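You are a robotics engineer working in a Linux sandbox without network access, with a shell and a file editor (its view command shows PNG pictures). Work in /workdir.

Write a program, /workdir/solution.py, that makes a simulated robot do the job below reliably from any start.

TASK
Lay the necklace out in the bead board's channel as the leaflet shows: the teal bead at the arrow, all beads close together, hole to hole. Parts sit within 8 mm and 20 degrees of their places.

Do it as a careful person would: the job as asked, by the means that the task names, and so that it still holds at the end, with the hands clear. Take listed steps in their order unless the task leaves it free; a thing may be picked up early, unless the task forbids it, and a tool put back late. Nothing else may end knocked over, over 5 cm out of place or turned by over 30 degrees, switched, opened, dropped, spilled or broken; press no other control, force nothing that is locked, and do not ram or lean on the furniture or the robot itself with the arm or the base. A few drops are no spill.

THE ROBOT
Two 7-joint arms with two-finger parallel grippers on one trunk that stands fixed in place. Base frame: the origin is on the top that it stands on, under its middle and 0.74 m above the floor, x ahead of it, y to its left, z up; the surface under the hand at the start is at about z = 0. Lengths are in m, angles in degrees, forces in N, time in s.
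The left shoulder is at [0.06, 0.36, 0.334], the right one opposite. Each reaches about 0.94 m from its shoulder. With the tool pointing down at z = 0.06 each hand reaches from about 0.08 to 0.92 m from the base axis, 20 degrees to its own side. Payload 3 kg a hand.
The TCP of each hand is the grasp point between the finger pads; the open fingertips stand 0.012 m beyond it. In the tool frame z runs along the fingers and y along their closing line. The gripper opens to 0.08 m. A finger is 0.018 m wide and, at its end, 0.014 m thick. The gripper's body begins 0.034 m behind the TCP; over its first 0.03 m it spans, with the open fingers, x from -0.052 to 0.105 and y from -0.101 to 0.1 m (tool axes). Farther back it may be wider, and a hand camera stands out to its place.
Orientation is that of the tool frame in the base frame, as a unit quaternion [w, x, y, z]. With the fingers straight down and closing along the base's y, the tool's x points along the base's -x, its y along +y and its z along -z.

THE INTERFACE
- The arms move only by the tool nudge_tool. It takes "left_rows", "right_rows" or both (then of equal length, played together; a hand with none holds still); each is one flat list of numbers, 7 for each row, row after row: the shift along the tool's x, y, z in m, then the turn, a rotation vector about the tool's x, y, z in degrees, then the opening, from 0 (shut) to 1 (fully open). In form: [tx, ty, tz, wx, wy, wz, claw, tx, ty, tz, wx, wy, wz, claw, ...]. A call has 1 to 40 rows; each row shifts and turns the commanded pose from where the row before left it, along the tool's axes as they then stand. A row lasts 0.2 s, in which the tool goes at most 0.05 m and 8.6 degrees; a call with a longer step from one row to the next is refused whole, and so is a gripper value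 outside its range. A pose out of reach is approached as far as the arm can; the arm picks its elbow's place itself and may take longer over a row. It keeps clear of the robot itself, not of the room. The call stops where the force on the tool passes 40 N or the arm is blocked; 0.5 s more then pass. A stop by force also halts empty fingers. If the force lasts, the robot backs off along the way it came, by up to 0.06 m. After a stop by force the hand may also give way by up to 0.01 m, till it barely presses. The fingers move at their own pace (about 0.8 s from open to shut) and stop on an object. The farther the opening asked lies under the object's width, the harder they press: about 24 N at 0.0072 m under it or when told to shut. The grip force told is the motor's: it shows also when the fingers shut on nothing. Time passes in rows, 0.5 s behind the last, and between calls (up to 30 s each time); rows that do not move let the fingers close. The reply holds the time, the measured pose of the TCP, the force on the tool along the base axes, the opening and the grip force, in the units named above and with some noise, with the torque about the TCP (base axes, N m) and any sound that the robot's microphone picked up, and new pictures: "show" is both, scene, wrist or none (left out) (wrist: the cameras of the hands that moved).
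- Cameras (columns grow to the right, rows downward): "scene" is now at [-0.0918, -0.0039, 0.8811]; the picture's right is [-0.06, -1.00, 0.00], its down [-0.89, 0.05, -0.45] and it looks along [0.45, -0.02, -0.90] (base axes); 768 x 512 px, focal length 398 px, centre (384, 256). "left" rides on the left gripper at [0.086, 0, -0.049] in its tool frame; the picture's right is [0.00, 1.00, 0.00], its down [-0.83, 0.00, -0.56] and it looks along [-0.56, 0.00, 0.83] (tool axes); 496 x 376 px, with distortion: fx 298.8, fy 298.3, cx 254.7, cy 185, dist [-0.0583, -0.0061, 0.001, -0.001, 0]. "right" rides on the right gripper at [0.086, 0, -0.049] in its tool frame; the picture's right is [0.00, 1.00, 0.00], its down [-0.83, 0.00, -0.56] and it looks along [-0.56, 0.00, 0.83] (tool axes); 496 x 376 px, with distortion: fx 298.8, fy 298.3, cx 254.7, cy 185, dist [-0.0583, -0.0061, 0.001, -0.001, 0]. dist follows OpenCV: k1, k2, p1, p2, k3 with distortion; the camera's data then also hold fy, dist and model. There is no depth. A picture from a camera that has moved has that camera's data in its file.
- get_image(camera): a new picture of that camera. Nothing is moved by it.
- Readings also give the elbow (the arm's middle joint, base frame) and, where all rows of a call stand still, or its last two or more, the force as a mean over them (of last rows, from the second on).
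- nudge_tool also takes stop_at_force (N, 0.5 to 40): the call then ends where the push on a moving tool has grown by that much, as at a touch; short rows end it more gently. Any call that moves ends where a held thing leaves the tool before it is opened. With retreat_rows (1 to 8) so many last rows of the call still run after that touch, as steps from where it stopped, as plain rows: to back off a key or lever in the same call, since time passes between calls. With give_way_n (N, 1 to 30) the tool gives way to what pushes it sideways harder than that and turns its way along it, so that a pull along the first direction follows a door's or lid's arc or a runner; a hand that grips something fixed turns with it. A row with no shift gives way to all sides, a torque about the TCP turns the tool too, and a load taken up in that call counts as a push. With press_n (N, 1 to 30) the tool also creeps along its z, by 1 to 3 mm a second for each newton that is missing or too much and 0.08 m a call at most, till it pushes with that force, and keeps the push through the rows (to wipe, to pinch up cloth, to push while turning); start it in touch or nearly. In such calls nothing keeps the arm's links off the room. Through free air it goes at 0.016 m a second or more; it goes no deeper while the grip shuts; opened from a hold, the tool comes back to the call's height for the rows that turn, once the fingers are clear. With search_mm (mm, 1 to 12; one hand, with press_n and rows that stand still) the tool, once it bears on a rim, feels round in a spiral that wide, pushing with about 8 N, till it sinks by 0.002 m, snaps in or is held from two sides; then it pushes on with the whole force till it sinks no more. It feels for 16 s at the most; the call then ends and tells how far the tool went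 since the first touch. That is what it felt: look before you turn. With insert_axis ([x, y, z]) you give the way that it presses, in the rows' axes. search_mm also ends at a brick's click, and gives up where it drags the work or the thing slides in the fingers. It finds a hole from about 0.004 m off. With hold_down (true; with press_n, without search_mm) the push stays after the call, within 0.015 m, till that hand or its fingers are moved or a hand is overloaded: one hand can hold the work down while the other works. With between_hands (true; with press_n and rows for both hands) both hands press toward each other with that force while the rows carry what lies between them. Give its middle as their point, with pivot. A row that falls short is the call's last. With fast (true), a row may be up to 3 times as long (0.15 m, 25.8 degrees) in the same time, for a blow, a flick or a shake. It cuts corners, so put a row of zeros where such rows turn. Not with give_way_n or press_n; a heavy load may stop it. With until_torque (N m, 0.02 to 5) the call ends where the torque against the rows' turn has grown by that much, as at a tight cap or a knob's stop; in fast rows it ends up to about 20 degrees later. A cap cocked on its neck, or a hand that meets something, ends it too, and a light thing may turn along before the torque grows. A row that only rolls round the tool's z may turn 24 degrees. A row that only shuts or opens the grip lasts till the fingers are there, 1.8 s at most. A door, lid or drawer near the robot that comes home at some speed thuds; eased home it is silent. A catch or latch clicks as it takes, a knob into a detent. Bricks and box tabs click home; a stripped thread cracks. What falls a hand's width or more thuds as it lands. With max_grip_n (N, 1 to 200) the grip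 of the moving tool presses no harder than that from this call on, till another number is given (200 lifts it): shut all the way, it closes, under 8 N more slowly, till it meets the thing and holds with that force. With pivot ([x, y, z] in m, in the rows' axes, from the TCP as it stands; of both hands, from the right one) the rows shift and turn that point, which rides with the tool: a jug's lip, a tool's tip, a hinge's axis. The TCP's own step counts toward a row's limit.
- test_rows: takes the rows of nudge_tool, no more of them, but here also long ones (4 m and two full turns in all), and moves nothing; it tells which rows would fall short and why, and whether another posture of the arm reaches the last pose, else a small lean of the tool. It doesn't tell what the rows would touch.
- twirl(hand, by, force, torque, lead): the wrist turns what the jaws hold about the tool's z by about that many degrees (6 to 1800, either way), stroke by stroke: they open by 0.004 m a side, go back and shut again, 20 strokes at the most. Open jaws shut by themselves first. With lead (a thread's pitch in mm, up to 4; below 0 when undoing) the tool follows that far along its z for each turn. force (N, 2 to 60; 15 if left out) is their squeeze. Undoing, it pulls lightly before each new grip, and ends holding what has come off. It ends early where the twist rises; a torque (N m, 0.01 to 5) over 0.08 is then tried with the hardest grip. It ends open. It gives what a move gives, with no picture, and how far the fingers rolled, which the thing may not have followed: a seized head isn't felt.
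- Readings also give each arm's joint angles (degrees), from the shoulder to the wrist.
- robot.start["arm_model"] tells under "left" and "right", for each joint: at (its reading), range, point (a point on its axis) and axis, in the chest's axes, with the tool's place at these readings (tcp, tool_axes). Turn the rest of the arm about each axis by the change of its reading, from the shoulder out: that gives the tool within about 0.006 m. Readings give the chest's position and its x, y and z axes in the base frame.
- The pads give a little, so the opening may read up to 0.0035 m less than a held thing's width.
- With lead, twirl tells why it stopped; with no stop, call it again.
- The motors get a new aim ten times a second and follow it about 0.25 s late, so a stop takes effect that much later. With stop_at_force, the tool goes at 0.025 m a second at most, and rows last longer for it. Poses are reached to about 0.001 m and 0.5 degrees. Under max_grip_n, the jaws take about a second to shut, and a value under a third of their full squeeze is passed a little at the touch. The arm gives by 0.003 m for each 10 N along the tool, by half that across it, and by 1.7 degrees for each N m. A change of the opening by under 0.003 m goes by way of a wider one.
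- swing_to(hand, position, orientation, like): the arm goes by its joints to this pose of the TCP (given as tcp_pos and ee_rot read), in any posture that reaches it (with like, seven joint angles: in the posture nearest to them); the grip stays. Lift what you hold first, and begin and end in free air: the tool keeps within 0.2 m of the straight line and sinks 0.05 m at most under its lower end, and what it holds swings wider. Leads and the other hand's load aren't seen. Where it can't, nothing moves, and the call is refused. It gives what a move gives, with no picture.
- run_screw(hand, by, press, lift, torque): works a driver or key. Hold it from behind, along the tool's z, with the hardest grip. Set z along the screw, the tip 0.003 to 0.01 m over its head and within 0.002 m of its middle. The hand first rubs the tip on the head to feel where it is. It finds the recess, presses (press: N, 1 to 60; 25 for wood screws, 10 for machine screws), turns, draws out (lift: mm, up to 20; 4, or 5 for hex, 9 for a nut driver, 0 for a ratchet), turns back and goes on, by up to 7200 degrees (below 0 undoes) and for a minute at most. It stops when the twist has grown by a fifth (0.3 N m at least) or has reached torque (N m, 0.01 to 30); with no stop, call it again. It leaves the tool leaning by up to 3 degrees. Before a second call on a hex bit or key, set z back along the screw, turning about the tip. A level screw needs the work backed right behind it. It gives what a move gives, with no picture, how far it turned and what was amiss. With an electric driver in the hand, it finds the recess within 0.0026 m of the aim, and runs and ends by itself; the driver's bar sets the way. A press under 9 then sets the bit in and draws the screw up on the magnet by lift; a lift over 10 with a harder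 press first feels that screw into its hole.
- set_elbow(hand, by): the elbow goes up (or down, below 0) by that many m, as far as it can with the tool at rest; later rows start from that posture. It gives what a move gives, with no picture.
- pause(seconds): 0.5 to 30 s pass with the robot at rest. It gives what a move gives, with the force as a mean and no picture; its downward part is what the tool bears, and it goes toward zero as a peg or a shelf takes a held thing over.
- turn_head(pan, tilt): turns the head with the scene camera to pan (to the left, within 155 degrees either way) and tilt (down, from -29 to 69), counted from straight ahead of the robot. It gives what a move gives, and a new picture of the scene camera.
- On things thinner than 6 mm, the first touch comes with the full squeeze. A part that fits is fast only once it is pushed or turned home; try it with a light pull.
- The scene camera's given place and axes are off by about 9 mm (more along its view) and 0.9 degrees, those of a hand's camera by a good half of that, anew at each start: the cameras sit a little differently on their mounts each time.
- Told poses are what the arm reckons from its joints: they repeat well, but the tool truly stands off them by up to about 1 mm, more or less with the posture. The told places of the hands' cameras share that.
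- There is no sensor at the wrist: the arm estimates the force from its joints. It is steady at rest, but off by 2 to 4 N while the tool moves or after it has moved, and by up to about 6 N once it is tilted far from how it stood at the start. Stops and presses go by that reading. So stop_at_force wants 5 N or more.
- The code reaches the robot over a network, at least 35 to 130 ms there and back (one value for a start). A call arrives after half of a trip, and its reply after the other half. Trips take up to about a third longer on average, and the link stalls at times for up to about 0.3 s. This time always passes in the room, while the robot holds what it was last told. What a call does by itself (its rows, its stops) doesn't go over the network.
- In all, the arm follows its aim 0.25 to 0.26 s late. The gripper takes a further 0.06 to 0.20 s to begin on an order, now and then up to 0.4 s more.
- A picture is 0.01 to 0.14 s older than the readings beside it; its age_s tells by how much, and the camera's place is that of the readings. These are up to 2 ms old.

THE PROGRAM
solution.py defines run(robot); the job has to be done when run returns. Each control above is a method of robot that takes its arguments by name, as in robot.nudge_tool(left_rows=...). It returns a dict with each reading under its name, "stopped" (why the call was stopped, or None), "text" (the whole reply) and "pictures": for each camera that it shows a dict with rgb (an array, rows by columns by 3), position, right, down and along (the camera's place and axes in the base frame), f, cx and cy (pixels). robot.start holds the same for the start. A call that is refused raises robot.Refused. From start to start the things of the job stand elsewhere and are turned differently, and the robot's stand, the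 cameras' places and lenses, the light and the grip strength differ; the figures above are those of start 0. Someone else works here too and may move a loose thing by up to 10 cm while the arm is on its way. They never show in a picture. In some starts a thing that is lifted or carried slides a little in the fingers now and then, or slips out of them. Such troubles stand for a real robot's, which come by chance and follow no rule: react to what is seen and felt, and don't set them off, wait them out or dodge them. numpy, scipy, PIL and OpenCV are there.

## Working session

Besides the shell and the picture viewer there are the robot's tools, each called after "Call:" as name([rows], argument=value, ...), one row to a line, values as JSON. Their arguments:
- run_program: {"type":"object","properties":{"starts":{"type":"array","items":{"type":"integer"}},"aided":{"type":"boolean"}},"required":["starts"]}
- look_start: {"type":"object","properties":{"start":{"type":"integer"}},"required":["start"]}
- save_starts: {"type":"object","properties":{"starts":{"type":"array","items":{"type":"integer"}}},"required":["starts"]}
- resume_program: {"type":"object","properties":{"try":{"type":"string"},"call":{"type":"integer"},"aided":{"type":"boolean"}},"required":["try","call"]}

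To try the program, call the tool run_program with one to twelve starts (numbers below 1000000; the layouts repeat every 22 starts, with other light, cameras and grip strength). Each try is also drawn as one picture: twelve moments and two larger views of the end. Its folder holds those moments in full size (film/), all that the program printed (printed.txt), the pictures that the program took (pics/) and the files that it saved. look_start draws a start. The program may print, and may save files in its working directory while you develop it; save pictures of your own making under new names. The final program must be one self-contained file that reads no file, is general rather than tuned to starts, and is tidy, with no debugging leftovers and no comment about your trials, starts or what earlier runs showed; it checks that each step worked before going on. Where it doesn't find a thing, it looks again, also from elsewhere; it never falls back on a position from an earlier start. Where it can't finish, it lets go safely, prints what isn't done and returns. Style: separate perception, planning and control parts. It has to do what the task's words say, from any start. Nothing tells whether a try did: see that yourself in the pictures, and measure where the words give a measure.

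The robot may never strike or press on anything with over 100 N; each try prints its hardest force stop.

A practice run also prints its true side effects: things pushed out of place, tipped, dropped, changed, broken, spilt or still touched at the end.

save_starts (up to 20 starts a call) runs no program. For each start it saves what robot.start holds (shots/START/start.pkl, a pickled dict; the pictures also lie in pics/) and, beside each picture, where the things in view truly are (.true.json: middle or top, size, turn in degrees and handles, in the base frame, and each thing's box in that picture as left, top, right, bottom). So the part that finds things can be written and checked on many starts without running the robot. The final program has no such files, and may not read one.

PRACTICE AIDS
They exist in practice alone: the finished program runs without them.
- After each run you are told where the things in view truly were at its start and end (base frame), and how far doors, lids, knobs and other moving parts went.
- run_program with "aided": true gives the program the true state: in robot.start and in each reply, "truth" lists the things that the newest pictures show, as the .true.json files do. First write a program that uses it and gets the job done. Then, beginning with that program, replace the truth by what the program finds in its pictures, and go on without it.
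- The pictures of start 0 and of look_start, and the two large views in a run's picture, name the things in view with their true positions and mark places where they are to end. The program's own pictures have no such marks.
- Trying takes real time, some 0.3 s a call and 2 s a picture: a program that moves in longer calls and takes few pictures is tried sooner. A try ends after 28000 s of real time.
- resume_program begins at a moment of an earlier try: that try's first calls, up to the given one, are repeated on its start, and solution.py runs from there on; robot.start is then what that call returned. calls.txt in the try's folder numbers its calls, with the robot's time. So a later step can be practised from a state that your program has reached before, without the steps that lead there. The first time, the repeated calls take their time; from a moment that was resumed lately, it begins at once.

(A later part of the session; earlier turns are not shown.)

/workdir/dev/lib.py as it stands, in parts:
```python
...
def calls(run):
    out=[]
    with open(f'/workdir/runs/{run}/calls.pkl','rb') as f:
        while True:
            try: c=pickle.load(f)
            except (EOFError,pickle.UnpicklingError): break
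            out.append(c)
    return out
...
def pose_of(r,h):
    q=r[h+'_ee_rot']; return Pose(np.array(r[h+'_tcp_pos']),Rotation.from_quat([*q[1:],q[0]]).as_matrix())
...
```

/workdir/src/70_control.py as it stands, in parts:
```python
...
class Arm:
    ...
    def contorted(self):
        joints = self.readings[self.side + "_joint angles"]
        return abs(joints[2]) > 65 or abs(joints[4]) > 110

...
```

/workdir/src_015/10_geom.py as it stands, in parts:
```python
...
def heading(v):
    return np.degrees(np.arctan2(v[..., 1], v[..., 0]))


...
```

```bash
cd /workdir && cat src/30_board.py src/35_furniture.py src/45_spot.py; cat dev/shim.py dev/lib.py dev/pv.py dev/e_plan.py
```

```text
# =============================================================================
# Perception: the bead board, and the cameras' mounts
# =============================================================================

def greyness(tone, wood=0.42):
    """1 for grey and white, -1 for wood of this yellowness."""
    return np.clip((wood - 0.15 - tone[..., 2]) / 0.1, -1, 1)


def plan_evidence(views, plan, height, judge):
    """What judge makes of the shades on a level plane, as a mean over the views; 0 where unseen."""
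    votes, voters = 0.0, 0.0
    for view in views:
        rgb, valid = view.resample(plan.points(height), cv2.GaussianBlur(view.colours, (0, 0), 0.8))
        votes, voters = votes + judge(shades(rgb)) * valid, voters + valid
    return votes / np.maximum(voters, 1)


def spot_board(view):
    """The board's rough place: a grey rectangle in wood, with a white arrow.  None if unseen."""
    def template(local):
        distance = box_distance(local, MAT_HALF)
        return contrast((distance < 0) & (distance > -0.03), (distance > 0) & (distance < 0.016))

    plan = Plan((0.0, -0.42), (0.62, 0.42), 0.004)
    rgb, valid = view.resample(plan.points(MAT_HEIGHT))
    wood = np.percentile(shades(rgb[valid])[:, 2], 65) if valid.any() else 0.0
    evidence = plan_evidence([view], plan, MAT_HEIGHT, lambda tone: greyness(tone, wood - 0.04))
    mat, score = best_rectangle(evidence, plan, template, np.arange(0, 180, 4), MAT_HEIGHT)
    if score < 0.6:
        return None
    light = cv2.GaussianBlur(view.colours.min(2), (0, 0), 1.0)
    spots = ARROW.mean(0) + 0.003 * np.stack(np.meshgrid([-1, 0, 1], [-1, 0, 1]), -1)
    choices = [Frame(mat.origin, wrap(mat.yaw + half_turn)) for half_turn in (0, 180)]
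    return max(choices, key=lambda frame: view.resample(frame.to_world(spots), light)[0].max())


def light_marks(view, board):
    """The board coordinates of the small light marks on and around the mat."""
    plan = Plan((-0.11, -0.10), (0.11, 0.125), 0.0005)
    grey, valid = view.resample(board.to_world(plan.points(0.0)), view.colours.min(2))
    grey = cv2.GaussianBlur(grey, (0, 0), 1.0)
    ground = cv2.medianBlur(np.clip(grey, 0, 255).astype(np.uint8), 15).astype(np.float32)
    excess = (grey - ground) / (ground + 10) * cv2.erode(valid.astype(np.uint8), np.ones((9, 9)))
    count, labels, stats, _ = cv2.connectedComponentsWithStats((excess > 0.055).astype(np.uint8))
    marks = []
    for label in range(1, count):
        left, top, width, height, area = stats[label]
        if 10 <= area <= 130 and 6 <= max(width, height) <= 28:
            window = np.s_[top:top + height, left:left + width]
            weight = (excess[window] - 0.04) * (labels[window] == label)
            marks.append([np.average(plan.x[window], weights=weight),
                          np.average(plan.y[window], weights=weight)])
    return np.array(marks).reshape(-1, 2)


def match_ticks(view, board, slack):
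    """The ticks seen, and their pixels, if the board is within slack of its supposed place."""
    marks, pattern = light_marks(view, board), TICKS @ [1, 1j]
    nothing = np.zeros((0, 2)), np.zeros((0, 2))
    if len(marks) < 5:
        return nothing
    spots, step = marks @ [1, 1j], 0.0005
    blank = np.ones((601, 601), np.uint8)
    blank[tuple(np.round(marks[:, ::-1] / step + 300).astype(int).T)] = 0
    likeness = np.exp(-(cv2.distanceTransform(blank, cv2.DIST_L2, 5) * step / 0.0016) ** 2)
    best, guess = 0.0, pattern
    for stretch in np.exp(square_spots(2.5 * slack, 0.018)):
        shifts = np.append((spots[:, None] - pattern * stretch).ravel(), 0)
        guesses = pattern * stretch + shifts[np.abs(shifts) < slack, None]
        scores = read_spots(likeness, guesses / step).sum(1)
        if scores.max() > best:
            best, guess = scores.max(), guesses[scores.argmax()]
    for tolerance in (0.0025, 0.0018, 0.0012):
        nearest = np.abs(guess[:, None] - spots).argmin(1)
        near = np.abs(guess - spots[nearest]) < tolerance
        if near.sum() < 5:
            return nothing
        guess = np.polyval(np.polyfit(pattern[near], spots[nearest[near]], 1), pattern)
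    return TICKS[near], view.project(board.to_world(marks[nearest[near]]))


def fit_mount(views, board):
    """Fit the camera's mount and the board's place to the ticks in several views of one hand.

    Returns the board's frame, or None if the views don't agree with the pattern.
    """
    camera = views[0].camera

    def apply(values):
        camera.mount = values[3:]
        return Frame(np.append(values[:2], MAT_HEIGHT), np.degrees(values[2]))

    def misfit(values, matches):
        frame = apply(values)
        errors = [(view.project(frame.to_world(ticks)) - pixels).ravel()
                  for view, (ticks, pixels) in zip(views, matches)]
        return np.concatenate(errors + [values[3:6] / 0.02, values[6:] / 0.03])

    values = np.r_[board.origin[:2], np.radians(board.yaw), camera.mount]
    for slack in (0.03, 0.012, 0.003):
        matches = [match_ticks(view, board, slack) for view in views]
        matches = [(ticks, pixels) if len(ticks) >= 14 else (ticks[:0], pixels[:0]) for ticks, pixels in matches]
        fit = least_squares(misfit, values, args=(matches,), x_scale=0.001, loss="soft_l1", f_scale=0.5)
        values = fit.x
        board = apply(values)
    enough = sum(len(ticks) > 0 for ticks, _ in matches) >= 3
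    if enough and np.median(np.abs(fit.fun)) < 0.6:
        return board
    camera.mount = np.zeros(6)
    return None


def refit_board(view, board, slack=0.003, least=6):
    """The board's frame as this view's ticks tell it; None if they aren't about where they were."""
    ticks, pixels = match_ticks(view, board, slack)
    if len(ticks) < least:
        return None

    def misfit(change):
        frame = Frame(board.origin + np.append(change[:2], 0.0), board.yaw + np.degrees(change[2]))
        return np.append((view.project(frame.to_world(ticks)) - pixels).ravel(), change[2] / 0.003)

    change = least_squares(misfit, np.zeros(3), x_scale=0.001, loss="soft_l1", f_scale=0.5).x
    return Frame(board.origin + np.append(change[:2], 0.0), board.yaw + np.degrees(change[2]))


def find_board(views, board):
    """The board's frame in views from above, wherever it now is; None if unseen."""
    for search in (False, True):
        for view in views:
            rough = spot_board(view) if search else board
            found = rough and refit_board(view, rough, 0.03 if search else 0.003, 25)
            if found:
                return found
    return None


def learn_cast(view, board):
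    """Take the mat's grey for the camera's neutral colour."""
    grey, valid = view.resample(board.to_world(Plan((-0.05, -0.03), (0.05, 0.08), 0.004).points(0.0)),
                                view.rgb.astype(np.float32))
    colour = np.median(grey[valid], axis=0)
    view.camera.cast = (colour / colour.mean()).astype(np.float32)



# =============================================================================
# Perception: the leaflet and the trays
# =============================================================================

def spot_leaflet(views, board):
    """The middle of the standing leaflet's foot, its x pointing to the back.  None if unseen."""
    def template(local):
        back, aside = local[..., 0], np.abs(local[..., 1]) - LEAFLET_HALF_WIDTH
        sheet = (back > 0) & (back < 0.04) & (aside < 0)
        return contrast(sheet, (back > -0.02) & (back < 0.04) & (aside < 0.03) & ~sheet)

    plan = Plan((0.3, -0.6), (0.72, 0.6), 0.004)
    evidence = plan_evidence(views, plan, 0.0, greyness)
    evidence[box_distance(board.to_local(plan.points(0.0))[..., :2], BOARD_HALF) < 0.005] = -1
    foot, score = best_rectangle(evidence, plan, template, np.arange(-32, 33, 4), 0.0)
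    return foot if score > 0.4 else None


def spot_trays(views):
    """The places of the reddish trays."""
    def template(local):
        distance = box_distance(local, TRAY_HALF)
        return contrast((distance < 0) & (distance > -0.02), (distance > 0) & (distance < 0.01))

    def redness(tone):
        return np.clip((tone[..., 1] - 0.35 * tone[..., 2] - 0.08) / 0.06, -1, 1)

    plan = Plan((0.0, -0.62), (0.62, 0.62), 0.002)
    evidence = plan_evidence(views, plan, TRAY_HEIGHT, redness)
    trays = []
    while len(trays) < 3:
        tray, score = best_rectangle(evidence, plan, template, np.arange(0, 180, 5), TRAY_HEIGHT)
        if score < 0.5:
            break
        trays.append(tray)
        evidence[box_distance(tray.to_local(plan.points(0.0))[..., :2], TRAY_HALF) < 0] = -1
    return trays


# =============================================================================
# Perception: all beads, from above
# =============================================================================

Sighting = namedtuple("Sighting", "kind eye ray point score")


def sightings(view, bench):
    """The round things with a bead's colour and size in a view from above.

    The view is redrawn stereographically about the vertical, which makes every ball a circle.
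    """
    half = int(view.focal[0])
    flat = square_spots(1.0, 1 / half).reshape(2 * half + 1, -1)
    rays = unit(np.stack([flat.real, flat.imag, np.abs(flat) ** 2 / 4 - 1], -1))
    rgb, valid = view.resample(view.place + rays)
    edges = edge_field(rgb, valid, 1.1, 0.02)
    scales = half * (1 - np.abs(flat) ** 2 / 4) / (view.place[2] - MAT_HEIGHT)

    offsets, rings = square_spots(24, 1).reshape(49, 49), []
    for radius in np.geomspace(0.0075, 0.016, 7) * scales.max():
        ring = np.exp(-((np.abs(offsets) - radius) / (0.12 * radius)) ** 2)
        ring = (ring / ring.sum() * np.exp(2j * np.angle(offsets))).astype(np.complex64)
        rings.append(cv2.filter2D(edges.real, -1, ring.real) + cv2.filter2D(edges.imag, -1, ring.imag))
    rings = np.max(rings, axis=0)
    peaks = (rings > 0.14) & (rings == cv2.dilate(rings, np.ones((5, 5)))) & valid & (np.abs(flat) < 0.93)

    disc, usual = square_spots(0.005, 0.00125), view.brightness
    for spot, ray, scale in zip(flat[peaks] * half, rays[peaks], scales[peaks]):
        kind = kind_by_colour(read_spots(rgb, spot + disc * scale), usual)
        score = roundness(edges, kind, spot / scale + square_spots(0.001, 0.001), scale).max() if kind else 0.0
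        if score > 0.4:
            point = view.place + ray * (TRAY_HEIGHT + kind.radius - view.place[2]) / ray[2]
            point = point + ray * (bench.ground(point) - TRAY_HEIGHT) / ray[2]
            if -0.1 < point[0] < BACK_ROW and abs(point[1]) < SIDE_WALL and not bench.hides(point, view.place):
                yield Sighting(kind, view.place, ray, point, score)


def spot_beads(seen):
    """The beads that the sightings agree on, no more of a kind than there are."""
    seen, spots = sorted(seen, key=lambda found: -found.score), []
    while seen:
        first = seen[0]
        near = [np.linalg.norm(np.cross(found.ray, first.point - found.eye)) < first.kind.radius + 0.003 for found in seen]
        group = {tuple(found.eye): found for found, close in reversed(list(zip(seen, near))) if close}.values()
        seen = [found for found, close in zip(seen, near) if not close]
        votes = {kind: sum(found.score - 0.38 for found in group if found.kind is kind) for kind in KINDS}
        kind = max(votes, key=votes.get)
        eyes, rays = zip(*[(found.eye, found.ray) for found in group if found.kind is kind])
        spots.append((votes[kind], Bead(kind, meeting_point(eyes, rays, first.point, 0.05))))
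    beads = []
    for vote, bead in sorted(spots, key=lambda spot: -spot[0]):
        if vote > 0.1 and sum(other.kind is bead.kind for other in beads) < sum(slot.kind is bead.kind for slot in SLOTS):
            beads.append(bead)
    return beads


def reconcile(placed, spotted):
    """The beads on the bench: those spotted, with what is known of the placed ones.

    A placed bead that wasn't spotted counts as long as none of its kind turned up elsewhere.
    """
    def same(first, second):
        return np.linalg.norm((first.centre - second.centre)[:2]) < 0.006

    beads = [bead for bead in spotted if not any(same(bead, other) for other in placed)]
    for bead in sorted(placed, key=lambda bead: not any(same(bead, other) for other in spotted)):
        if sum(other.kind is bead.kind for other in beads) < sum(slot.kind is bead.kind for slot in SLOTS):
            beads.append(bead)
    return beads


# ---- development shim: logs every call
import pickle as _pickle, time as _time, builtins as _b, traceback as _tb
class _Logger:
    def __init__(s, robot):
        s._r = robot; s.start = robot.start; s.Refused = robot.Refused; s.f = open('calls.pkl', 'wb'); s.n = 0; s.t = 0; s.pics = 0; s.truth = []
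        s._put('start', {}, robot.start)
    def _put(s, name, kw, r):
        if isinstance(r, dict):
            r = dict(r); s.t = r.get('time', s.t); s.truth = r.get('truth') or s.truth
            r['pictures'] = {k: dict(p, rgb=cv2.imencode('.jpg', np.asarray(p['rgb']), [1, 97])[1]) for k, p in (r.get('pictures') or {}).items()}
        _pickle.dump((name, kw, r), s.f); s.f.flush()
    def __getattr__(s, name):
        def call(**kw):
            s.n += 1
            try: r = getattr(s._r, name)(**kw)
            except s._r.Refused as e:
                s._put(name, kw, 'REFUSED ' + str(e)); say('REFUSED', name, e); raise
            s._put(name, kw, r); s.reply = r
            if r.get('stopped'): say('STOPPED', r['stopped'])
            return r
        return call
_LOG = open('log.txt', 'w'); _NOTES = open('notes.pkl', 'wb')
def say(*a):
    with np.printoptions(precision=4, suppress=True):
        _b.print('[%d %.0f]' % (_R.n, _R.t), *a, file=_LOG, flush=True)
_look = Arm.look
def _tagged(self):
    v = _look(self); v.call = _R.n; v.side = self.side; return v
Arm.look = _tagged
def note(what, bead, fit, views, slot=None, bench=None):
    T = [t for t in _R.truth if bead.kind.name in t['name']]
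    t = min(T, key=lambda t: np.linalg.norm(t['centre'] - fit.centre), default=None)
    if t is not None and np.linalg.norm(t['centre'] - fit.centre) > 0.03: t = None
    f = lambda v: '(%.1f %.1f %.1f)' % tuple(v * 1000)
    s = '  ' + ('' if fit.seen else 'UNSEEN ') + '%s %s %s n%d sc %.2f m %.2f d%s' % (what, bead.kind.name, views[-1].side[0], len(views), SCORE[0], fit.margin, f(fit.centre - bead.centre))
    if bead.axis is not None: s += ' da %.0f' % line_angle(fit.axis, bead.axis)
    s += ' el %.0f' % np.degrees(np.arcsin(abs(fit.axis[2])))
    if t: s += ' | err%s yaw %.0f' % (f(fit.centre - t['centre']), (heading(fit.axis) - t['yaw'] + 90) % 180 - 90)
    if slot:
        o = slot.direction(bench.board); d = fit.centre - slot.centre(bench.board)
        s += ' | along %.1f across %.1f angle %.0f' % (d @ o * 1000, np.cross(o, d)[2] * 1000, line_angle(fit.axis, o))
    say(s)
    _pickle.dump(dict(what=what, kind=bead.kind.name, centre=bead.centre, axis=bead.axis, fit=(fit.centre, fit.axis, SCORE[0], fit.margin), truth=t, call=_R.n,
                      views=[(v.call, v.side, v.camera.mount, v.camera.cast) for v in views],
                      slot=slot and (slot.way, slot.centre(bench.board), slot.direction(bench.board))), _NOTES); _NOTES.flush()
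SCORE = [0]
def move_text(m):
    p = lambda P: round(np.degrees(np.arcsin(P.R[2, 0])))
    return '%s g%d r%d k%d a%.0f d%.0f' % (m.side[0], p(m.grasp), p(m.release), round(np.degrees(np.arcsin(abs(m.grip.axis[1])))), m.grip.hold[0] * 1e3, (FINGER_TIP - m.grip.hold[2]) * 1e3)
def note_move(slot, m): say('MOVE', slot.name, '' if m.slot else 'VIA MAT', move_text(m), m.grasp.p)
def note_held(bead, move, view):
    c = view.tool.p + view.tool.R @ move.grip.hold
    T = [t for t in _R.truth if bead.kind.name in t['name'] and np.linalg.norm(t['centre'] - c) < 0.02]
    if T: say('  held truth', ((T[0]['centre'] - c) @ view.tool.R * 1e3).round(1), 'yaw', round((heading(view.tool.R @ move.grip.axis) - T[0]['yaw'] + 90) % 180 - 90))
_calibrate = Job.calibrate
def _calibrate_blind(self, side):
    if 'truth' in _R.start and not getattr(self, '_blind', 0):
        self._blind = 1; _R.turn_head(pan=150, tilt=-25)
    _calibrate(self, side)
Job.calibrate = _calibrate_blind
_withdraw = Job.withdraw
def _withdraw_shown(self):
    r = _withdraw(self)
    if 'truth' in _R.start: _R.turn_head(pan=0, tilt=65)
    say('END', r, 'cpu', _time.process_time()); return r
Job.withdraw = _withdraw_shown
_inner = run
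def run(robot):
    global _R
    _R = _Logger(robot)
    try: _inner(_R)
    except Exception:
        say(_tb.format_exc()); raise
import sys,glob,os; sys.path.insert(0,'/workdir')
from util import *
for f in sorted(glob.glob('/workdir/src/*.py')): exec(compile(open(f).read(),f,'exec'))
def mkview(l,cams):
    h=l['hand']; st=l['state']
    if h=='scene': return View(l['pic'],cams[h])
    q=st[h+'_ee_rot']
    return View(l['pic'],cams[h],Pose(np.array(st[h+'_tcp_pos']),Rotation.from_quat([*q[1:],q[0]]).as_matrix()),st[h+'_opening'])
def calls(run):
    out=[]
    with open(f'/workdir/runs/{run}/calls.pkl','rb') as f:
        while True:
            try: c=pickle.load(f)
            except (EOFError,pickle.UnpicklingError): break
            out.append(c)
    return out
def pic(c,cam=None):
    P=c[2]['pictures']; p=P[cam or next(iter(P))]
    return dict(p,rgb=cv2.imdecode(p['rgb'],1))
def notes(run):
    out=[]
    with open(f'/workdir/runs/{run}/notes.pkl','rb') as f:
        while True:
            try: out.append(pickle.load(f))
            except EOFError: return out
def pose_of(r,h):
    q=r[h+'_ee_rot']; return Pose(np.array(r[h+'_tcp_pos']),Rotation.from_quat([*q[1:],q[0]]).as_matrix())
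def view_of(C,v):
    n,h,mount,cast=v; k=n-1
    while not (isinstance(C[k][2],dict) and h+'_tcp_pos' in C[k][2]): k-=1
    return View(pic(C[n]),Camera(mount,cast),pose_of(C[k][2],h),C[k][2][h+'_opening'])
SCORE=[0]
def say(*a): print(*a)
# usage: pv.py run n1 n2 ...   -> v/pv.png
import sys; sys.path.insert(0,'/workdir'); sys.path.insert(0,'/workdir/dev')
from util import *
def calls(run):
    out=[]
    with open(f'/workdir/runs/{run}/calls.pkl','rb') as f:
        while True:
            try: c=pickle.load(f)
            except (EOFError,pickle.UnpicklingError): break
            out.append(c)
    return out
ims=[]; C=None
for a in sys.argv[1:]:
    if '_' in a: C=calls(a); continue
    n=int(a)
    while not (isinstance(C[n][2],dict) and C[n][2].get('pictures')): n-=1
    p=next(iter(C[n][2]['pictures'].values())); im=cv2.resize(cv2.imdecode(p['rgb'],1),(496,376))
    cv2.putText(im,str(n),(4,16),0,0.6,(255,0,0),2); ims.append(im)
save('pv.png',grid(ims,min(3,len(ims))))
from lib import *
import time
L={l[0]%22:l for l in pickle.load(open('layouts.pkl','rb'))}; KD={k.name:k for k in KINDS}
rng=np.random.default_rng(0)
def setup(s):
    _,bench,B,T=L[s]; bench.beads=[]; bench.mishaps=[]; true={}
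    for n,c in B:
        k=KD[n]; b=Bead(k,c.copy()); bench.beads.append(b)
        t=[t for t in T if n in t['name'] and np.linalg.norm(t['centre']-c)<.012]
        if t:
            t=t[0]; on_end=t['tilt']>60 and abs(t['centre'][2]-bench.ground(c)-k.half)<.001 and abs(k.half-k.radius)>=0
            true[b]=(np.array([*c[:2],t['centre'][2]]),UP if on_end else level(t['yaw']))
        else:
            g=bench.ground(c); tray=min(bench.trays,key=lambda t:np.linalg.norm(t.origin-c))
            true[b]=(np.array([*c[:2],k.radius+(0.0095 if g else 0)]),level(tray.yaw if g else rng.uniform(0,180)))
    return bench,true
def pitch(P): return np.degrees(np.arcsin(P.R[2,0]))
def text(m): return '%s g%d r%d k%d a%.0f d%.0f'%(m.side[0],round(pitch(m.grasp)),round(pitch(m.release)),round(np.degrees(np.arcsin(abs(m.grip.axis[1])))),m.grip.hold[0]*1e3,(FINGER_TIP-m.grip.hold[2])*1e3)
if __name__=='__main__':
  for s in map(int,sys.argv[1:]):
    bench,true=setup(s); out=[]; t0=time.time(); side='left'
    for slot in SLOTS:
        b=candidates(bench,slot)[0]; name=slot.kind.name
        vp=[next(viewpoints(bench,sd,b,rest_pose(sd),[]),None) for sd in SIDES]
        if all(v is None for v in vp): out.append(name+' NOVIEW')
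        b.centre,b.axis=true[b]
        for hop in range(3):
            m=next(plan_moves(bench,b,slot,side),None)
            if m is None: out.append(name+' NONE '+str(b.centre.round(3))+str(b.axis.round(1))); break
            side=m.side
            if m.slot is None or abs(pitch(m.grasp))>12 or abs(pitch(m.release))>12 or abs(m.grip.axis[1])>.1: out.append(name+('' if m.slot else '*')+' '+text(m))
            b.centre=m.release.p+m.release.R@m.grip.hold; b.axis=unit(m.release.R@m.grip.axis*[1,1,0])
            if m.slot: break
        b.centre,b.axis,b.slot=slot.centre(bench.board),slot.direction(bench.board),slot
    print(s,'; '.join(out),round(time.time()-t0),flush=True)
```

```bash
cd /workdir && ls runs | tail -8; for r in runs/016*; do echo == $r; grep -c . $r/log.txt; grep "TROUBLE\|UNSEEN\|REVIEW\|END\|STOPPED\|REFUSED" $r/log.txt | cut -c1-220 | head -30; done
```

```text
015_start1
015_start16
016_start45
016_start47
016_start52
016_start53
016_start57
016_start60
== runs/016_start45
281
[600 907] REVIEW
[671 967] REVIEW
[738 1026] END [] cpu 43.999632434
== runs/016_start47
215
[475 737]   UNSEEN inspect black l n2 sc 0.21 m 0.01 d(-0.1 0.8 -0.9) da 23 el 22 | err(-0.2 1.3 -1.1) yaw -12
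[475 737] TROUBLE Trouble("a black bead isn't where it was")
[556 866] REVIEW
[629 960] END [] cpu 41.164535194
== runs/016_start52
243
[588 961] REVIEW
[667 1055] END [] cpu 41.580514432
== runs/016_start53
776
[148 190] TROUBLE Trouble('the right arm fell short')
[152 191] STOPPED stopped in row 4 (right hand): the force on the tool changed by as much as was asked; the commanded pose now lies on the row's line, as far along as the tool got
[154 193] TROUBLE Trouble('the right arm fell short')
[155 193] TROUBLE Trouble('the right arm fell short')
[156 194] TROUBLE Trouble('the right arm fell short')
[157 195] TROUBLE Trouble('the right arm fell short')
[158 196] TROUBLE Trouble('the right arm fell short')
[159 196] TROUBLE Trouble('the right arm fell short')
[160 197] TROUBLE Trouble('the right arm fell short')
[161 198] TROUBLE Trouble('the right arm fell short')
[162 199] TROUBLE Trouble('the right arm fell short')
[163 200] TROUBLE Trouble('the right arm fell short')
[164 200] TROUBLE Trouble('the right arm fell short')
[165 201] TROUBLE Trouble('the right arm fell short')
[166 202] TROUBLE Trouble('the right arm fell short')
[167 203] TROUBLE Trouble('the right arm fell short')
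[168 203] TROUBLE Trouble('the right arm fell short')
[169 204] TROUBLE Trouble('the right arm fell short')
[170 205] TROUBLE Trouble('the right arm fell short')
[171 206] TROUBLE Trouble('the right arm fell short')
[172 206] TROUBLE Trouble('the right arm fell short')
[173 207] TROUBLE Trouble('the right arm fell short')
[174 208] TROUBLE Trouble('the right arm fell short')
[175 209] TROUBLE Trouble('the right arm fell short')
[176 210] TROUBLE Trouble('the right arm fell short')
[177 210] TROUBLE Trouble('the right arm fell short')
[178 211] TROUBLE Trouble('the right arm fell short')
[179 212] TROUBLE Trouble('the right arm fell short')
[180 213] TROUBLE Trouble('the right arm fell short')
[181 214] TROUBLE Trouble('the right arm fell short')
== runs/016_start57
334
[128 178]   UNSEEN check gold r n1 sc 0.33 m 0.00 d(-1.0 1.1 -0.8) da 73 el 72 | err(-0.3 -1.3 -0.3) yaw -19 | along 1.6 across 0.7 angle 73
[131 181]   UNSEEN inspect gold r n2 sc 0.24 m 0.10 d(-1.4 2.8 -1.8) da 7 el 5 | err(-0.6 0.4 -1.3) yaw 1
[131 181] TROUBLE Trouble("a gold bead isn't where it was")
[636 995] TROUBLE Trouble('the right arm finds no way to the board')
[692 1069] TROUBLE Trouble('the right arm finds no way to the board')
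[820 1274] STOPPED stopped in row 11 (right hand): the force on the tool changed by as much as was asked; the commanded pose now lies on the row's line, as far along as the tool got
[864 1338] REVIEW
[939 1418] END [] cpu 65.295379816
== runs/016_start60
227
[226 305] STOPPED stopped in row 1 (left hand): the held thing left the tool; the commanded pose is now the measured one
[226 305] TROUBLE Trouble('stopped in row 1 (left hand): the held thing left the tool; the commanded pose is now the measured one')
[534 759] REVIEW
[546 776]   UNSEEN inspect black r n3 sc 0.28 m 0.07 d(-0.8 -0.6 -0.8) da 17 el 2 | err(0.7 0.4 -1.8) yaw 3
[546 776] TROUBLE Trouble("a black bead isn't where it was")
[582 817]   UNSEEN inspect black l n3 sc 0.24 m 0.02 d(0.8 0.8 0.8) da 3 el 15
[582 817] TROUBLE Trouble("a black bead isn't where it was")
[615 858] REVIEW
[688 926] END [] cpu 51.302006007
```

```bash
cd /workdir && grep -h "slid?" runs/016*/log.txt | awk '{print $5}' | sort -n | uniq -c; grep -h "slid?" runs/016*/log.txt | sort -k5 -n | tail -8; grep -n "REVIEW" -A60 runs/016_start45/log.txt | cut -c1-200 | head -70
```

```text
     97 0.00
      1 0.02
      1 0.03
      1 0.05
      1 0.13
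      1 0.32
[838 1300]   slid? lead 0.00 sc 0.67 shift -0.5 0.0 angle 0
[85 120]   slid? lead 0.00 sc 0.63 shift -1.5 0.4 angle 3
[860 1332]   slid? lead 0.00 sc 0.63 shift 0.0 0.4 angle 0
[124 171]   slid? lead 0.02 sc 0.61 shift 0.5 0.0 angle 12
[315 468]   slid? lead 0.03 sc 0.63 shift 1.0 0.0 angle 11
[816 1266]   slid? lead 0.05 sc 0.65 shift 0.5 -0.4 angle 13
[566 894]   slid? lead 0.13 sc 0.63 shift 2.5 0.0 angle 3
[554 841]   slid? lead 0.32 sc 0.59 shift 1.0 0.0 angle 16
235:[600 907] REVIEW
236-[603 910]   check pink l n1 sc 0.67 m 0.19 d(0.1 0.5 0.0) da 7 el 3 | along -0.3 across -0.3 angle 5
237-[606 912]   check black l n1 sc 0.57 m 0.01 d(0.2 0.2 0.0) da 18 el 15 | along -0.0 across -0.5 angle 17
238-[609 916]   inspect black l n2 sc 0.45 m 0.04 d(0.5 -0.3 -0.8) da 9 el 6 | err(1.6 -0.6 -0.8) yaw -0
239-[614 926]   check purple r n1 sc 0.64 m 0.12 d(-0.4 -1.1 0.0) da 4 el 2 | err(0.4 -0.9 0.6) yaw 1 | along 0.9 across 1.4 angle 2
240-[617 927]   check green r n1 sc 0.61 m 0.08 d(-0.1 -1.1 0.0) da 6 el 5 | err(0.0 -1.1 0.1) yaw 4 | along 0.4 across 1.0 angle 6
241-[620 929]   check orange r n1 sc 0.63 m 0.01 d(-0.7 -1.1 0.0) da 5 el 3 | err(0.4 -0.9 -0.3) yaw 5 | along -0.0 across 1.7 angle 5
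242-[623 930]   check blue r n1 sc 0.58 m 0.10 d(-0.7 -1.4 0.0) da 2 el 1 | err(1.1 -0.1 -0.2) yaw 2 | along -0.0 across 1.7 angle 3
243-[626 932]   check white r n1 sc 0.74 m 0.11 d(-0.1 -0.9 0.0) da 2 el 0 | err(0.2 -0.9 0.3) yaw 0 | along 0.4 across 1.4 angle 2
244-[629 933]   check red r n1 sc 0.61 m 0.08 d(0.4 -0.4 0.0) da 3 el 1 | err(1.2 -0.4 -0.1) yaw 2 | along 1.1 across 1.1 angle 4
245-[632 938]   check gold r n1 sc 0.65 m 0.07 d(-1.0 -1.0 0.0) da 2 el 3 | err(-0.2 -0.5 0.7) yaw -0 | along 0.8 across -0.4 angle 3
246-[635 940]   check teal r n1 sc 0.65 m 0.14 d(0.0 0.0 0.0) da 4 el 3 | err(0.4 -0.2 0.2) yaw -1 | along 0.0 across -0.6 angle 5
247-[638 942]   check gold r n1 sc 0.70 m 0.07 d(-0.6 -0.1 0.1) da 7 el 7 | err(-0.4 0.1 -0.3) yaw 6 | along -0.1 across -0.8 angle 9
248-[641 944]   check red r n1 sc 0.61 m 0.10 d(-0.4 -0.1 0.0) da 2 el 1 | err(0.6 0.2 -0.1) yaw -0 | along -0.4 across -0.2 angle 6
249-[644 946]   check white r n1 sc 0.76 m 0.12 d(-1.3 0.1 0.0) da 2 el 1 | err(0.4 -0.5 0.3) yaw -0 | along 0.2 across -0.6 angle 2
250-[647 947]   check blue r n1 sc 0.60 m 0.08 d(-1.5 0.3 0.0) da 10 el 6 | err(-0.4 0.3 -0.2) yaw 3 | along -1.0 across -0.6 angle 6
251-[650 949]   check orange r n1 sc 0.66 m 0.07 d(0.2 -0.0 0.0) da 10 el 6 | err(0.6 -0.9 -0.3) yaw -3 | along -0.0 across -0.4 angle 7
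252-[653 950]   check green r n1 sc 0.65 m 0.12 d(-0.7 -0.4 -0.0) da 3 el 4 | err(0.1 -0.7 0.1) yaw 1 | along 0.8 across -1.2 angle 4
253-[656 952]   check purple r n1 sc 0.64 m 0.10 d(-1.1 -0.5 0.0) da 3 el 3 | err(0.7 -0.9 0.6) yaw 1 | along -0.5 across -0.6 angle 3
254-[659 953]   check black r n1 sc 0.50 m 0.10 d(-1.0 -0.8 0.0) da 22 el 11 | along 0.2 across -1.4 angle 22
255-[662 957]   inspect black r n2 sc 0.35 m 0.05 d(-0.4 0.8 -1.0) da 19 el 15 | err(1.0 0.2 -0.9) yaw 11
256-[665 961]   check pink r n1 sc 0.69 m 0.17 d(-0.7 -0.0 0.0) da 3 el 3 | err(1.1 -0.6 0.5) yaw 2 | along 0.6 across -0.9 angle 4
257-[668 963]   inspect black r n1 sc 0.52 m 0.04 d(0.6 -0.2 0.0) da 13 el 8 | err(1.6 -0.1 -0.9) yaw -0
258-[671 967]   inspect black r n2 sc 0.42 m 0.08 d(-0.6 -0.5 -0.0) da 3 el 7 | err(1.0 -0.5 -1.0) yaw 3
259:[671 967] REVIEW
260-[674 972]   check pink r n1 sc 0.69 m 0.17 d(-1.0 -1.0 0.0) da 5 el 3 | err(0.7 -1.2 0.5) yaw 1 | along -0.3 across 0.9 angle 4
261-[677 973]   check black r n1 sc 0.49 m 0.04 d(-1.0 -1.2 0.8) da 14 el 14 | err(0.6 -1.8 0.0) yaw 12 | along -0.2 across 1.6 angle 19
262-[680 977]   inspect black r n2 sc 0.42 m 0.04 d(-0.4 0.6 -0.3) da 4 el 2
263-[683 981]   check purple r n1 sc 0.63 m 0.07 d(-0.3 0.5 0.0) da 10 el 11 | err(0.1 -0.4 0.6) yaw 4 | along 1.2 across 0.9 angle 11
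264-[686 983]   check green r n1 sc 0.64 m 0.09 d(0.2 0.7 0.0) da 15 el 8 | err(0.2 -0.4 0.1) yaw -5 | along -0.2 across 0.9 angle 9
265-[689 984]   check orange r n1 sc 0.62 m 0.05 d(-0.5 -0.1 0.0) da 1 el 4 | err(-0.1 -1.0 -0.3) yaw 4 | along -0.0 across 1.6 angle 5
266-[692 986]   check blue r n1 sc 0.59 m 0.09 d(0.5 0.0 0.0) da 2 el 1 | err(1.6 -0.1 -0.2) yaw 1 | along -0.1 across 1.9 angle 3
267-[695 987]   check white r n1 sc 0.74 m 0.11 d(0.5 0.7 0.0) da 1 el 1 | err(0.7 -0.2 0.3) yaw 1 | along 0.4 across 1.4 angle 2
268-[698 989]   check red r n1 sc 0.59 m 0.10 d(-0.3 0.1 0.0) da 2 el 0 | err(0.9 -0.2 -0.1) yaw -0 | along 1.0 across 1.0 angle 2
269-[701 994]   check gold r n1 sc 0.67 m 0.11 d(0.0 0.5 0.0) da 2 el 2 | err(-0.2 0.0 0.7) yaw 1 | along 0.7 across -0.5 angle 3
270-[704 996]   check teal r n1 sc 0.65 m 0.14 d(-0.4 0.2 0.0) da 1 el 3 | err(0.0 -0.1 0.2) yaw -2 | along -0.1 across -0.6 angle 6
271-[707 998]   check gold r n1 sc 0.70 m 0.10 d(-0.3 -0.6 0.0) da 6 el 2 | err(-0.7 -0.5 -0.3) yaw 3 | along -0.1 across -0.9 angle 4
272-[710 999]   check red r n1 sc 0.61 m 0.09 d(0.1 -0.2 0.0) da 1 el 0 | err(0.7 -0.1 -0.1) yaw -1 | along -0.4 across -0.4 angle 6
273-[713 1001]   check white r n1 sc 0.77 m 0.14 d(-0.3 0.1 0.0) da 0 el 0 | err(0.1 -0.4 0.3) yaw -1 | along 0.1 across -0.7 angle 1
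274-[716 1003]   check blue r n1 sc 0.57 m 0.08 d(0.3 -0.7 0.0) da 7 el 1 | err(-0.1 -0.5 -0.2) yaw -0 | along -0.4 across -0.5 angle 3
275-[719 1004]   check orange r n1 sc 0.65 m 0.08 d(-0.3 0.2 0.0) da 5 el 1 | err(0.2 -0.6 -0.3) yaw -2 | along -0.2 across -0.2 angle 1
276-[722 1006]   check green r n1 sc 0.64 m 0.11 d(0.2 0.1 0.0) da 6 el 1 | err(0.3 -0.6 0.1) yaw -1 | along 1.1 across -1.3 angle 2
277-[725 1007]   check purple r n1 sc 0.65 m 0.09 d(0.2 -0.0 0.0) da 5 el 1 | err(1.0 -0.9 0.6) yaw -1 | along -0.1 across -0.4 angle 2
278-[728 1009]   check black r n1 sc 0.53 m 0.01 d(-0.6 -0.6 1.0) da 20 el 24 | err(0.4 -1.1 0.0) yaw 13 | along 0.4 across -1.4 angle 27
279-[731 1013]   inspect black r n2 sc 0.37 m 0.05 d(-0.5 0.3 -0.5) da 5 el 7 | err(0.5 -0.2 -1.5) yaw -3
280-[734 1018]   check pink r n1 sc 0.68 m 0.08 d(-0.0 -0.1 0.0) da 6 el 2 | along 0.8 across -0.8 angle 3
281-[738 1026] END [] cpu 43.999632434
```

```bash
cd /workdir && head -60 runs/016_start53/log.txt | cut -c1-330
```

```text
[20 21] calibrated left [ 0.2591 -0.0675  0.02  ] -85.5262877042819 [-0.0019 -0.0033 -0.0042  0.0015 -0.0058 -0.0058]
[37 43] calibrated right [ 0.2598 -0.0677  0.02  ] -85.64195789690666 [-0.0007 -0.0006 -0.0062 -0.0062  0.0051 -0.0057]
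[63 72] survey 19 0 [ 0.2595 -0.0687  0.02  ] -85.66399523902466 Frame(origin=array([ 0.508, -0.092,  0.   ]), yaw=-6.5) 2
[66 78]   inspect teal l n1 sc 0.71 m 0.10 d(-1.4 1.5 0.0) el 1 | err(-0.6 1.0 1.4) yaw 1
[69 82]   inspect teal l n2 sc 0.71 m 0.26 d(0.8 -0.7 -1.6) da 1 el 1 | err(0.1 0.3 -0.2) yaw 1
[73 93] MOVE the teal bead  l g5 r6 k0 a0 d8 [0.3161 0.1469 0.0298]
[76 97]   hover teal l n1 sc 0.94 m 0.25 d(0.6 0.3 0.0) da 0 el 0 | err(0.7 0.5 -0.2) yaw 1
[78 101]   shut -0.2 [-0.5581  1.3689 -0.5033]
[82 106]   board [-0.4847  1.5877  0.    ] 0.15
[82 106]   held truth [-0.7 -0.3 -1.4] yaw 0
[82 106]   slid? lead 0.00 sc 0.56 shift -1.5 0.0 angle 1
[86 112]   check teal l n1 sc 0.86 m 0.33 d(0.3 -0.1 -0.5) da 0 el 1 | err(0.1 1.1 0.2) yaw 1 | along -0.9 across 0.4 angle 1
[89 116]   inspect gold l n1 sc 0.78 m 0.07 d(-2.3 1.0 0.0) el 2 | err(-1.3 0.7 1.7) yaw -0
[92 119]   inspect gold l n2 sc 0.77 m 0.16 d(0.7 -0.8 -1.6) da 1 el 3 | err(-0.6 -0.1 0.1) yaw -0
[93 119] MOVE the gold bead on the right  l g0 r3 k0 a2 d4 [0.3774 0.1674 0.0266]
[96 121]   hover gold l n1 sc 1.00 m 0.32 d(0.0 0.3 0.0) da 2 el 2 | err(-0.6 0.1 0.1) yaw -1
[98 125]   shut -0.4 [0.2747 0.019  0.415 ]
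[102 132]   board [ 0.2122 -0.0032  0.    ] 0.04
[102 132]   held truth [ 0.2 -0.4  0.5] yaw 0
[102 132]   slid? lead 0.00 sc 0.61 shift 0.5 -0.4 angle 8
[106 138]   check gold l n1 sc 0.45 m 0.02 d(-0.0 -0.3 0.1) da 51 el 30 | err(0.3 -0.9 -0.3) yaw 44 | along 0.3 across 0.1 angle 51
[109 142]   inspect gold l n2 sc 0.31 m 0.05 d(-0.1 0.3 -0.5) da 5 el 4 | err(0.3 -0.3 -0.9) yaw 2
[112 145]   inspect gold l n1 sc 0.77 m 0.08 d(1.1 4.1 0.0) el 12 | err(3.2 3.6 4.5) yaw -5
[115 148]   inspect gold l n2 sc 0.75 m 0.07 d(-3.5 -3.8 -4.7) da 13 el 2 | err(-0.3 -0.3 -0.2) yaw 4
[116 148] MOVE the gold bead on the left  l g0 r-2 k0 a-2 d4 [0.3775 0.1162 0.0263]
[119 150]   hover gold l n1 sc 0.98 m 0.29 d(0.1 -0.0 0.0) da 5 el 1 | err(-0.2 -0.3 -0.2) yaw 0
[121 154]   shut 0.0 [ 0.3988 -0.1298  0.2622]
[125 159]   board [0.1903 0.0467 0.    ] 0.01
[125 159]   held truth [ 0.3 -0.2  0. ] yaw 3
[125 159]   slid? lead 0.00 sc 0.65 shift 0.5 -0.4 angle 7
[129 165]   check gold l n1 sc 1.05 m 0.27 d(0.1 1.0 0.8) da 3 el 3 | err(0.2 1.0 -0.3) yaw 0 | along -0.4 across -0.1 angle 4
[132 168]   inspect red l n1 sc 0.91 m 0.23 d(-0.7 -0.2 0.0) el 1 | err(0.5 -0.8 -0.7) yaw 1
[135 170]   inspect red l n2 sc 0.74 m 0.21 d(0.4 0.7 0.7) da 1 el 0 | err(0.9 -0.1 0.0) yaw 0
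[136 170]   refused l g-35 r-20 k40 a-2 d1 True True left hand would fall short: row 4, 5 (row 4: the arm would meet the robot's body; short by 0.006 m and 3.0 degrees; another posture of the arm reaches the last pose)
[137 170]   refused l g-35 r-20 k40 a-2 d1 True True left hand would fall short: row 4, 5 (row 4: the arm would meet the robot's body; short by 0.006 m and 3.0 degrees; another posture of the arm reaches the last pose)
[137 170]   refused l g-35 r-25 k20 a-5 d1 False True left hand would fall short: row 4, 5 (row 4: the arm would meet the robot's body; short by 0.006 m and 3.0 degrees; another posture of the arm reaches the last pose)
[137 170]   refused l g-35 r-25 k20 a-5 d1 False True left hand would fall short: row 4, 5 (row 4: the arm would meet the robot's body; short by 0.006 m and 3.0 degrees; another posture of the arm reaches the last pose)
[138 170]   refused l g-35 r-20 k50 a-5 d1 True True left hand would fall short: row 3 (row 3: the arm would meet the robot's body; short by 0.017 m and 7.0 degrees; another posture of the arm reaches the last pose)
[139 170]   refused l g-35 r-20 k50 a-5 d1 True True left hand would fall short: row 3 (row 3: the arm would meet the robot's body; short by 0.017 m and 7.0 degrees; another posture of the arm reaches the last pose)
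[139 170]   refused l g56 r30 k50 a-5 d1 False True left hand would fall short: row 3 (row 3: the arm would meet the robot's body; short by 0.017 m and 7.0 degrees; another posture of the arm reaches the last pose)
[139 170]   refused l g56 r30 k50 a-5 d1 False True left hand would fall short: row 3 (row 3: the arm would meet the robot's body; short by 0.017 m and 7.0 degrees; another posture of the arm reaches the last pose)
[142 180] MOVE the red bead on the right VIA MAT r g56 r40 k30 a-5 d1 [ 0.1358 -0.2651  0.0223]
[145 184]   hover red r n1 sc 0.71 m 0.18 d(-0.6 -0.4 0.0) da 3 el 4 | err(0.3 -0.5 0.0) yaw -0
[147 189]   shut -0.3 [-0.0492  0.0356  3.694 ]
[148 190] TROUBLE Trouble('the right arm fell short')
[152 191] STOPPED stopped in row 4 (right hand): the force on the tool changed by as much as was asked; the commanded pose now lies on the row's line, as far along as the tool got
[154 193] TROUBLE Trouble('the right arm fell short')
[155 193] TROUBLE Trouble('the right arm fell short')
[156 194] TROUBLE Trouble('the right arm fell short')
[157 195] TROUBLE Trouble('the right arm fell short')
[158 196] TROUBLE Trouble('the right arm fell short')
[159 196] TROUBLE Trouble('the right arm fell short')
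[160 197] TROUBLE Trouble('the right arm fell short')
[161 198] TROUBLE Trouble('the right arm fell short')
[162 199] TROUBLE Trouble('the right arm fell short')
[163 200] TROUBLE Trouble('the right arm fell short')
[164 200] TROUBLE Trouble('the right arm fell short')
[165 201] TROUBLE Trouble('the right arm fell short')
[166 202] TROUBLE Trouble('the right arm fell short')
[167 203] TROUBLE Trouble('the right arm fell short')
```

```bash
cd /workdir/dev && cat > e_calls.py <<'E'
from lib import *
C=calls(sys.argv[1])
for n in range(int(sys.argv[2]),int(sys.argv[3])+1):
    name,kw,r=C[n]
    rows={k:(len(v)//7 if k.endswith('rows') else v) for k,v in kw.items()}
    if not isinstance(r,dict): print(n,name,rows,r); continue
    h='left' if 'left_rows' in kw or kw.get('hand')=='left' or kw.get('camera')=='left' else 'right'
    s=''
    if h+'_tcp_pos' in r:
        P=pose_of(r,h); s='%s pitch %.0f yaw %.0f J%s F%s op %.4f'%(np.round(P.p,4),np.degrees(np.arcsin(P.R[2,0])),heading(P.R[:,0]),np.round(r[h+'_joint angles']).astype(int),r[h+'_force'],r[h+'_opening'])
    print(n,name,rows,s,'|',r['text'][:int(sys.argv[4]) if len(sys.argv)>4 else 160].replace('\n',' / '))
E
python e_calls.py 016_start53 140 156 200; python pv.py 016_start53 145 >/dev/null
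```

```text
140 test_rows {'left_rows': 27}  | every row is in reach
141 nudge_tool {'left_rows': 27} [0.3993 0.3586 0.5514] pitch -0 yaw -180 J[-28 -40  18 121  11  97 -13] F[2.3, -0.4, 0.9] op 0.0398 | time: 180.1 / left_tcp_pos: [0.3993, 0.3586, 0.5514] / left_ee_rot: [0.002, -0.001, 1.0, 0.002] / left_force: [2.3, -0.4, 0.9] / left_moment: [0.18, 0.11, -0.05] / left_opening: 0.0398 / left_finger_force: 0.1 / le
142 test_rows {'right_rows': 38}  | every row is in reach
143 test_rows {'right_rows': 18}  | every row is in reach
144 nudge_tool {'right_rows': 18} [ 0.1371 -0.2647  0.0648] pitch 56 yaw -142 J[ 11  11  30 167  -2  59   7] F[-2.8, 0.8, 0.5] op 0.0382 | time: 184.4 / left_tcp_pos: [0.3994, 0.3586, 0.5513] / left_ee_rot: [0.002, 0.0, 1.0, 0.002] / left_force: [1.2, 0.3, 1.1] / left_moment: [0.04, -0.04, -0.08] / left_opening: 0.0398 / left_finger_force: 0.0 / left_
145 get_image {'camera': 'right'}  | taken
146 nudge_tool {'right_rows': 12, 'stop_at_force': 14} [ 0.1363 -0.2654  0.0259] pitch 56 yaw -142 J[ 13  22  25 164  -9  52  12] F[-2.5, -0.7, 1.3] op 0.0382 | time: 187.6 / left_tcp_pos: [0.3994, 0.3584, 0.5513] / left_ee_rot: [0.002, 0.0, 1.0, 0.003] / left_force: [0.9, 1.2, 0.7] / left_moment: [-0.13, 0.04, -0.11] / left_opening: 0.0398 / left_finger_force: 0.0 / left_
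147 nudge_tool {'right_rows': 1} [ 0.1358 -0.2651  0.026 ] pitch 56 yaw -142 J[ 13  22  25 164  -9  52  12] F[-1.1, -0.8, 0.1] op 0.0242 | time: 188.7 / left_tcp_pos: [0.3994, 0.3584, 0.5513] / left_ee_rot: [0.002, 0.0, 1.0, 0.003] / left_force: [0.8, 1.9, 0.4] / left_mean force: [0.86, 1.73, 0.44] / left_moment: [-0.19, -0.03, -0.07] / left_opening
148 nudge_tool {'right_rows': 5} [ 0.1358 -0.2654  0.0302] pitch 56 yaw -142 J[ 13  21  25 164  -8  53  12] F[-0.3, 0.5, 1.4] op 0.0242 | time: 189.5 / left_tcp_pos: [0.3994, 0.3584, 0.5513] / left_ee_rot: [0.002, 0.0, 1.0, 0.002] / left_force: [0.8, 1.9, 0.5] / left_moment: [-0.17, -0.04, -0.13] / left_opening: 0.0398 / left_finger_force: 0.1 / left
149 test_rows {'right_rows': 5}  | right hand would fall short: row 1, 2 (row 1: the arm would meet the robot's body; short by 0.021 m and 0.0 degrees; no clear posture reaches the last pose from here; it does with the tool turned by [
150 test_rows {'right_rows': 19}  | right hand would fall short: row 1, 2 (row 1: the arm would meet the robot's body; short by 0.021 m and 0.0 degrees; no clear posture reaches the last pose from here; it does with the tool turned by [
151 test_rows {'right_rows': 19}  | right hand would fall short: row 1, 2 (row 1: the arm would meet the robot's body; short by 0.021 m and 0.0 degrees; no clear posture reaches the last pose from here; it does with the tool turned by [
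152 nudge_tool {'right_rows': 6, 'stop_at_force': 14} [ 0.1362 -0.2655  0.0257] pitch 56 yaw -142 J[ 13  22  25 164  -9  52  12] F[-1.6, 0.1, 1.2] op 0.0242 | time: 190.9 / left_tcp_pos: [0.3994, 0.3584, 0.5513] / left_ee_rot: [0.002, 0.0, 1.0, 0.003] / left_force: [0.6, 1.9, 0.4] / left_moment: [-0.1, 0.02, -0.11] / left_opening: 0.0398 / left_finger_force: 0.0 / left_j
153 nudge_tool {'right_rows': 1} [ 0.1362 -0.2656  0.0257] pitch 56 yaw -142 J[ 13  22  25 164  -9  52  12] F[-1.6, -0.1, 0.7] op 0.0300 | time: 191.9 / left_tcp_pos: [0.3994, 0.3584, 0.5513] / left_ee_rot: [0.002, 0.0, 1.0, 0.003] / left_force: [0.5, 1.9, 0.5] / left_mean force: [0.46, 1.92, 0.57] / left_moment: [-0.15, -0.04, -0.11] / left_opening
154 nudge_tool {'right_rows': 5} [ 0.136  -0.2655  0.0312] pitch 56 yaw -142 J[ 13  21  25 164  -8  53  11] F[-2.8, 1.8, 0.1] op 0.0300 | time: 192.7 / left_tcp_pos: [0.3994, 0.3584, 0.5513] / left_ee_rot: [0.002, 0.0, 1.0, 0.002] / left_force: [0.7, 1.9, 1.1] / left_moment: [-0.2, 0.0, -0.1] / left_opening: 0.0398 / left_finger_force: 0.1 / left_joi
155 nudge_tool {'right_rows': 5} [ 0.136  -0.2655  0.031 ] pitch 56 yaw -142 J[ 13  21  25 164  -8  53  11] F[-2.9, 1.2, -0.1] op 0.0300 | time: 193.4 / left_tcp_pos: [0.3994, 0.3584, 0.5513] / left_ee_rot: [0.002, 0.0, 1.0, 0.003] / left_force: [1.0, 2.0, 1.0] / left_moment: [-0.12, 0.02, -0.13] / left_opening: 0.0398 / left_finger_force: 0.1 / left_
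156 nudge_tool {'right_rows': 5} [ 0.136  -0.2655  0.031 ] pitch 56 yaw -142 J[ 13  21  25 164  -8  53  11] F[-2.8, 1.0, -0.2] op 0.0300 | time: 194.2 / left_tcp_pos: [0.3994, 0.3584, 0.5513] / left_ee_rot: [0.002, 0.0, 1.0, 0.003] / left_force: [0.7, 2.0, 0.8] / left_moment: [-0.11, -0.01, -0.15] / left_opening: 0.0398 / left_finger_force: 0.1 / left
```

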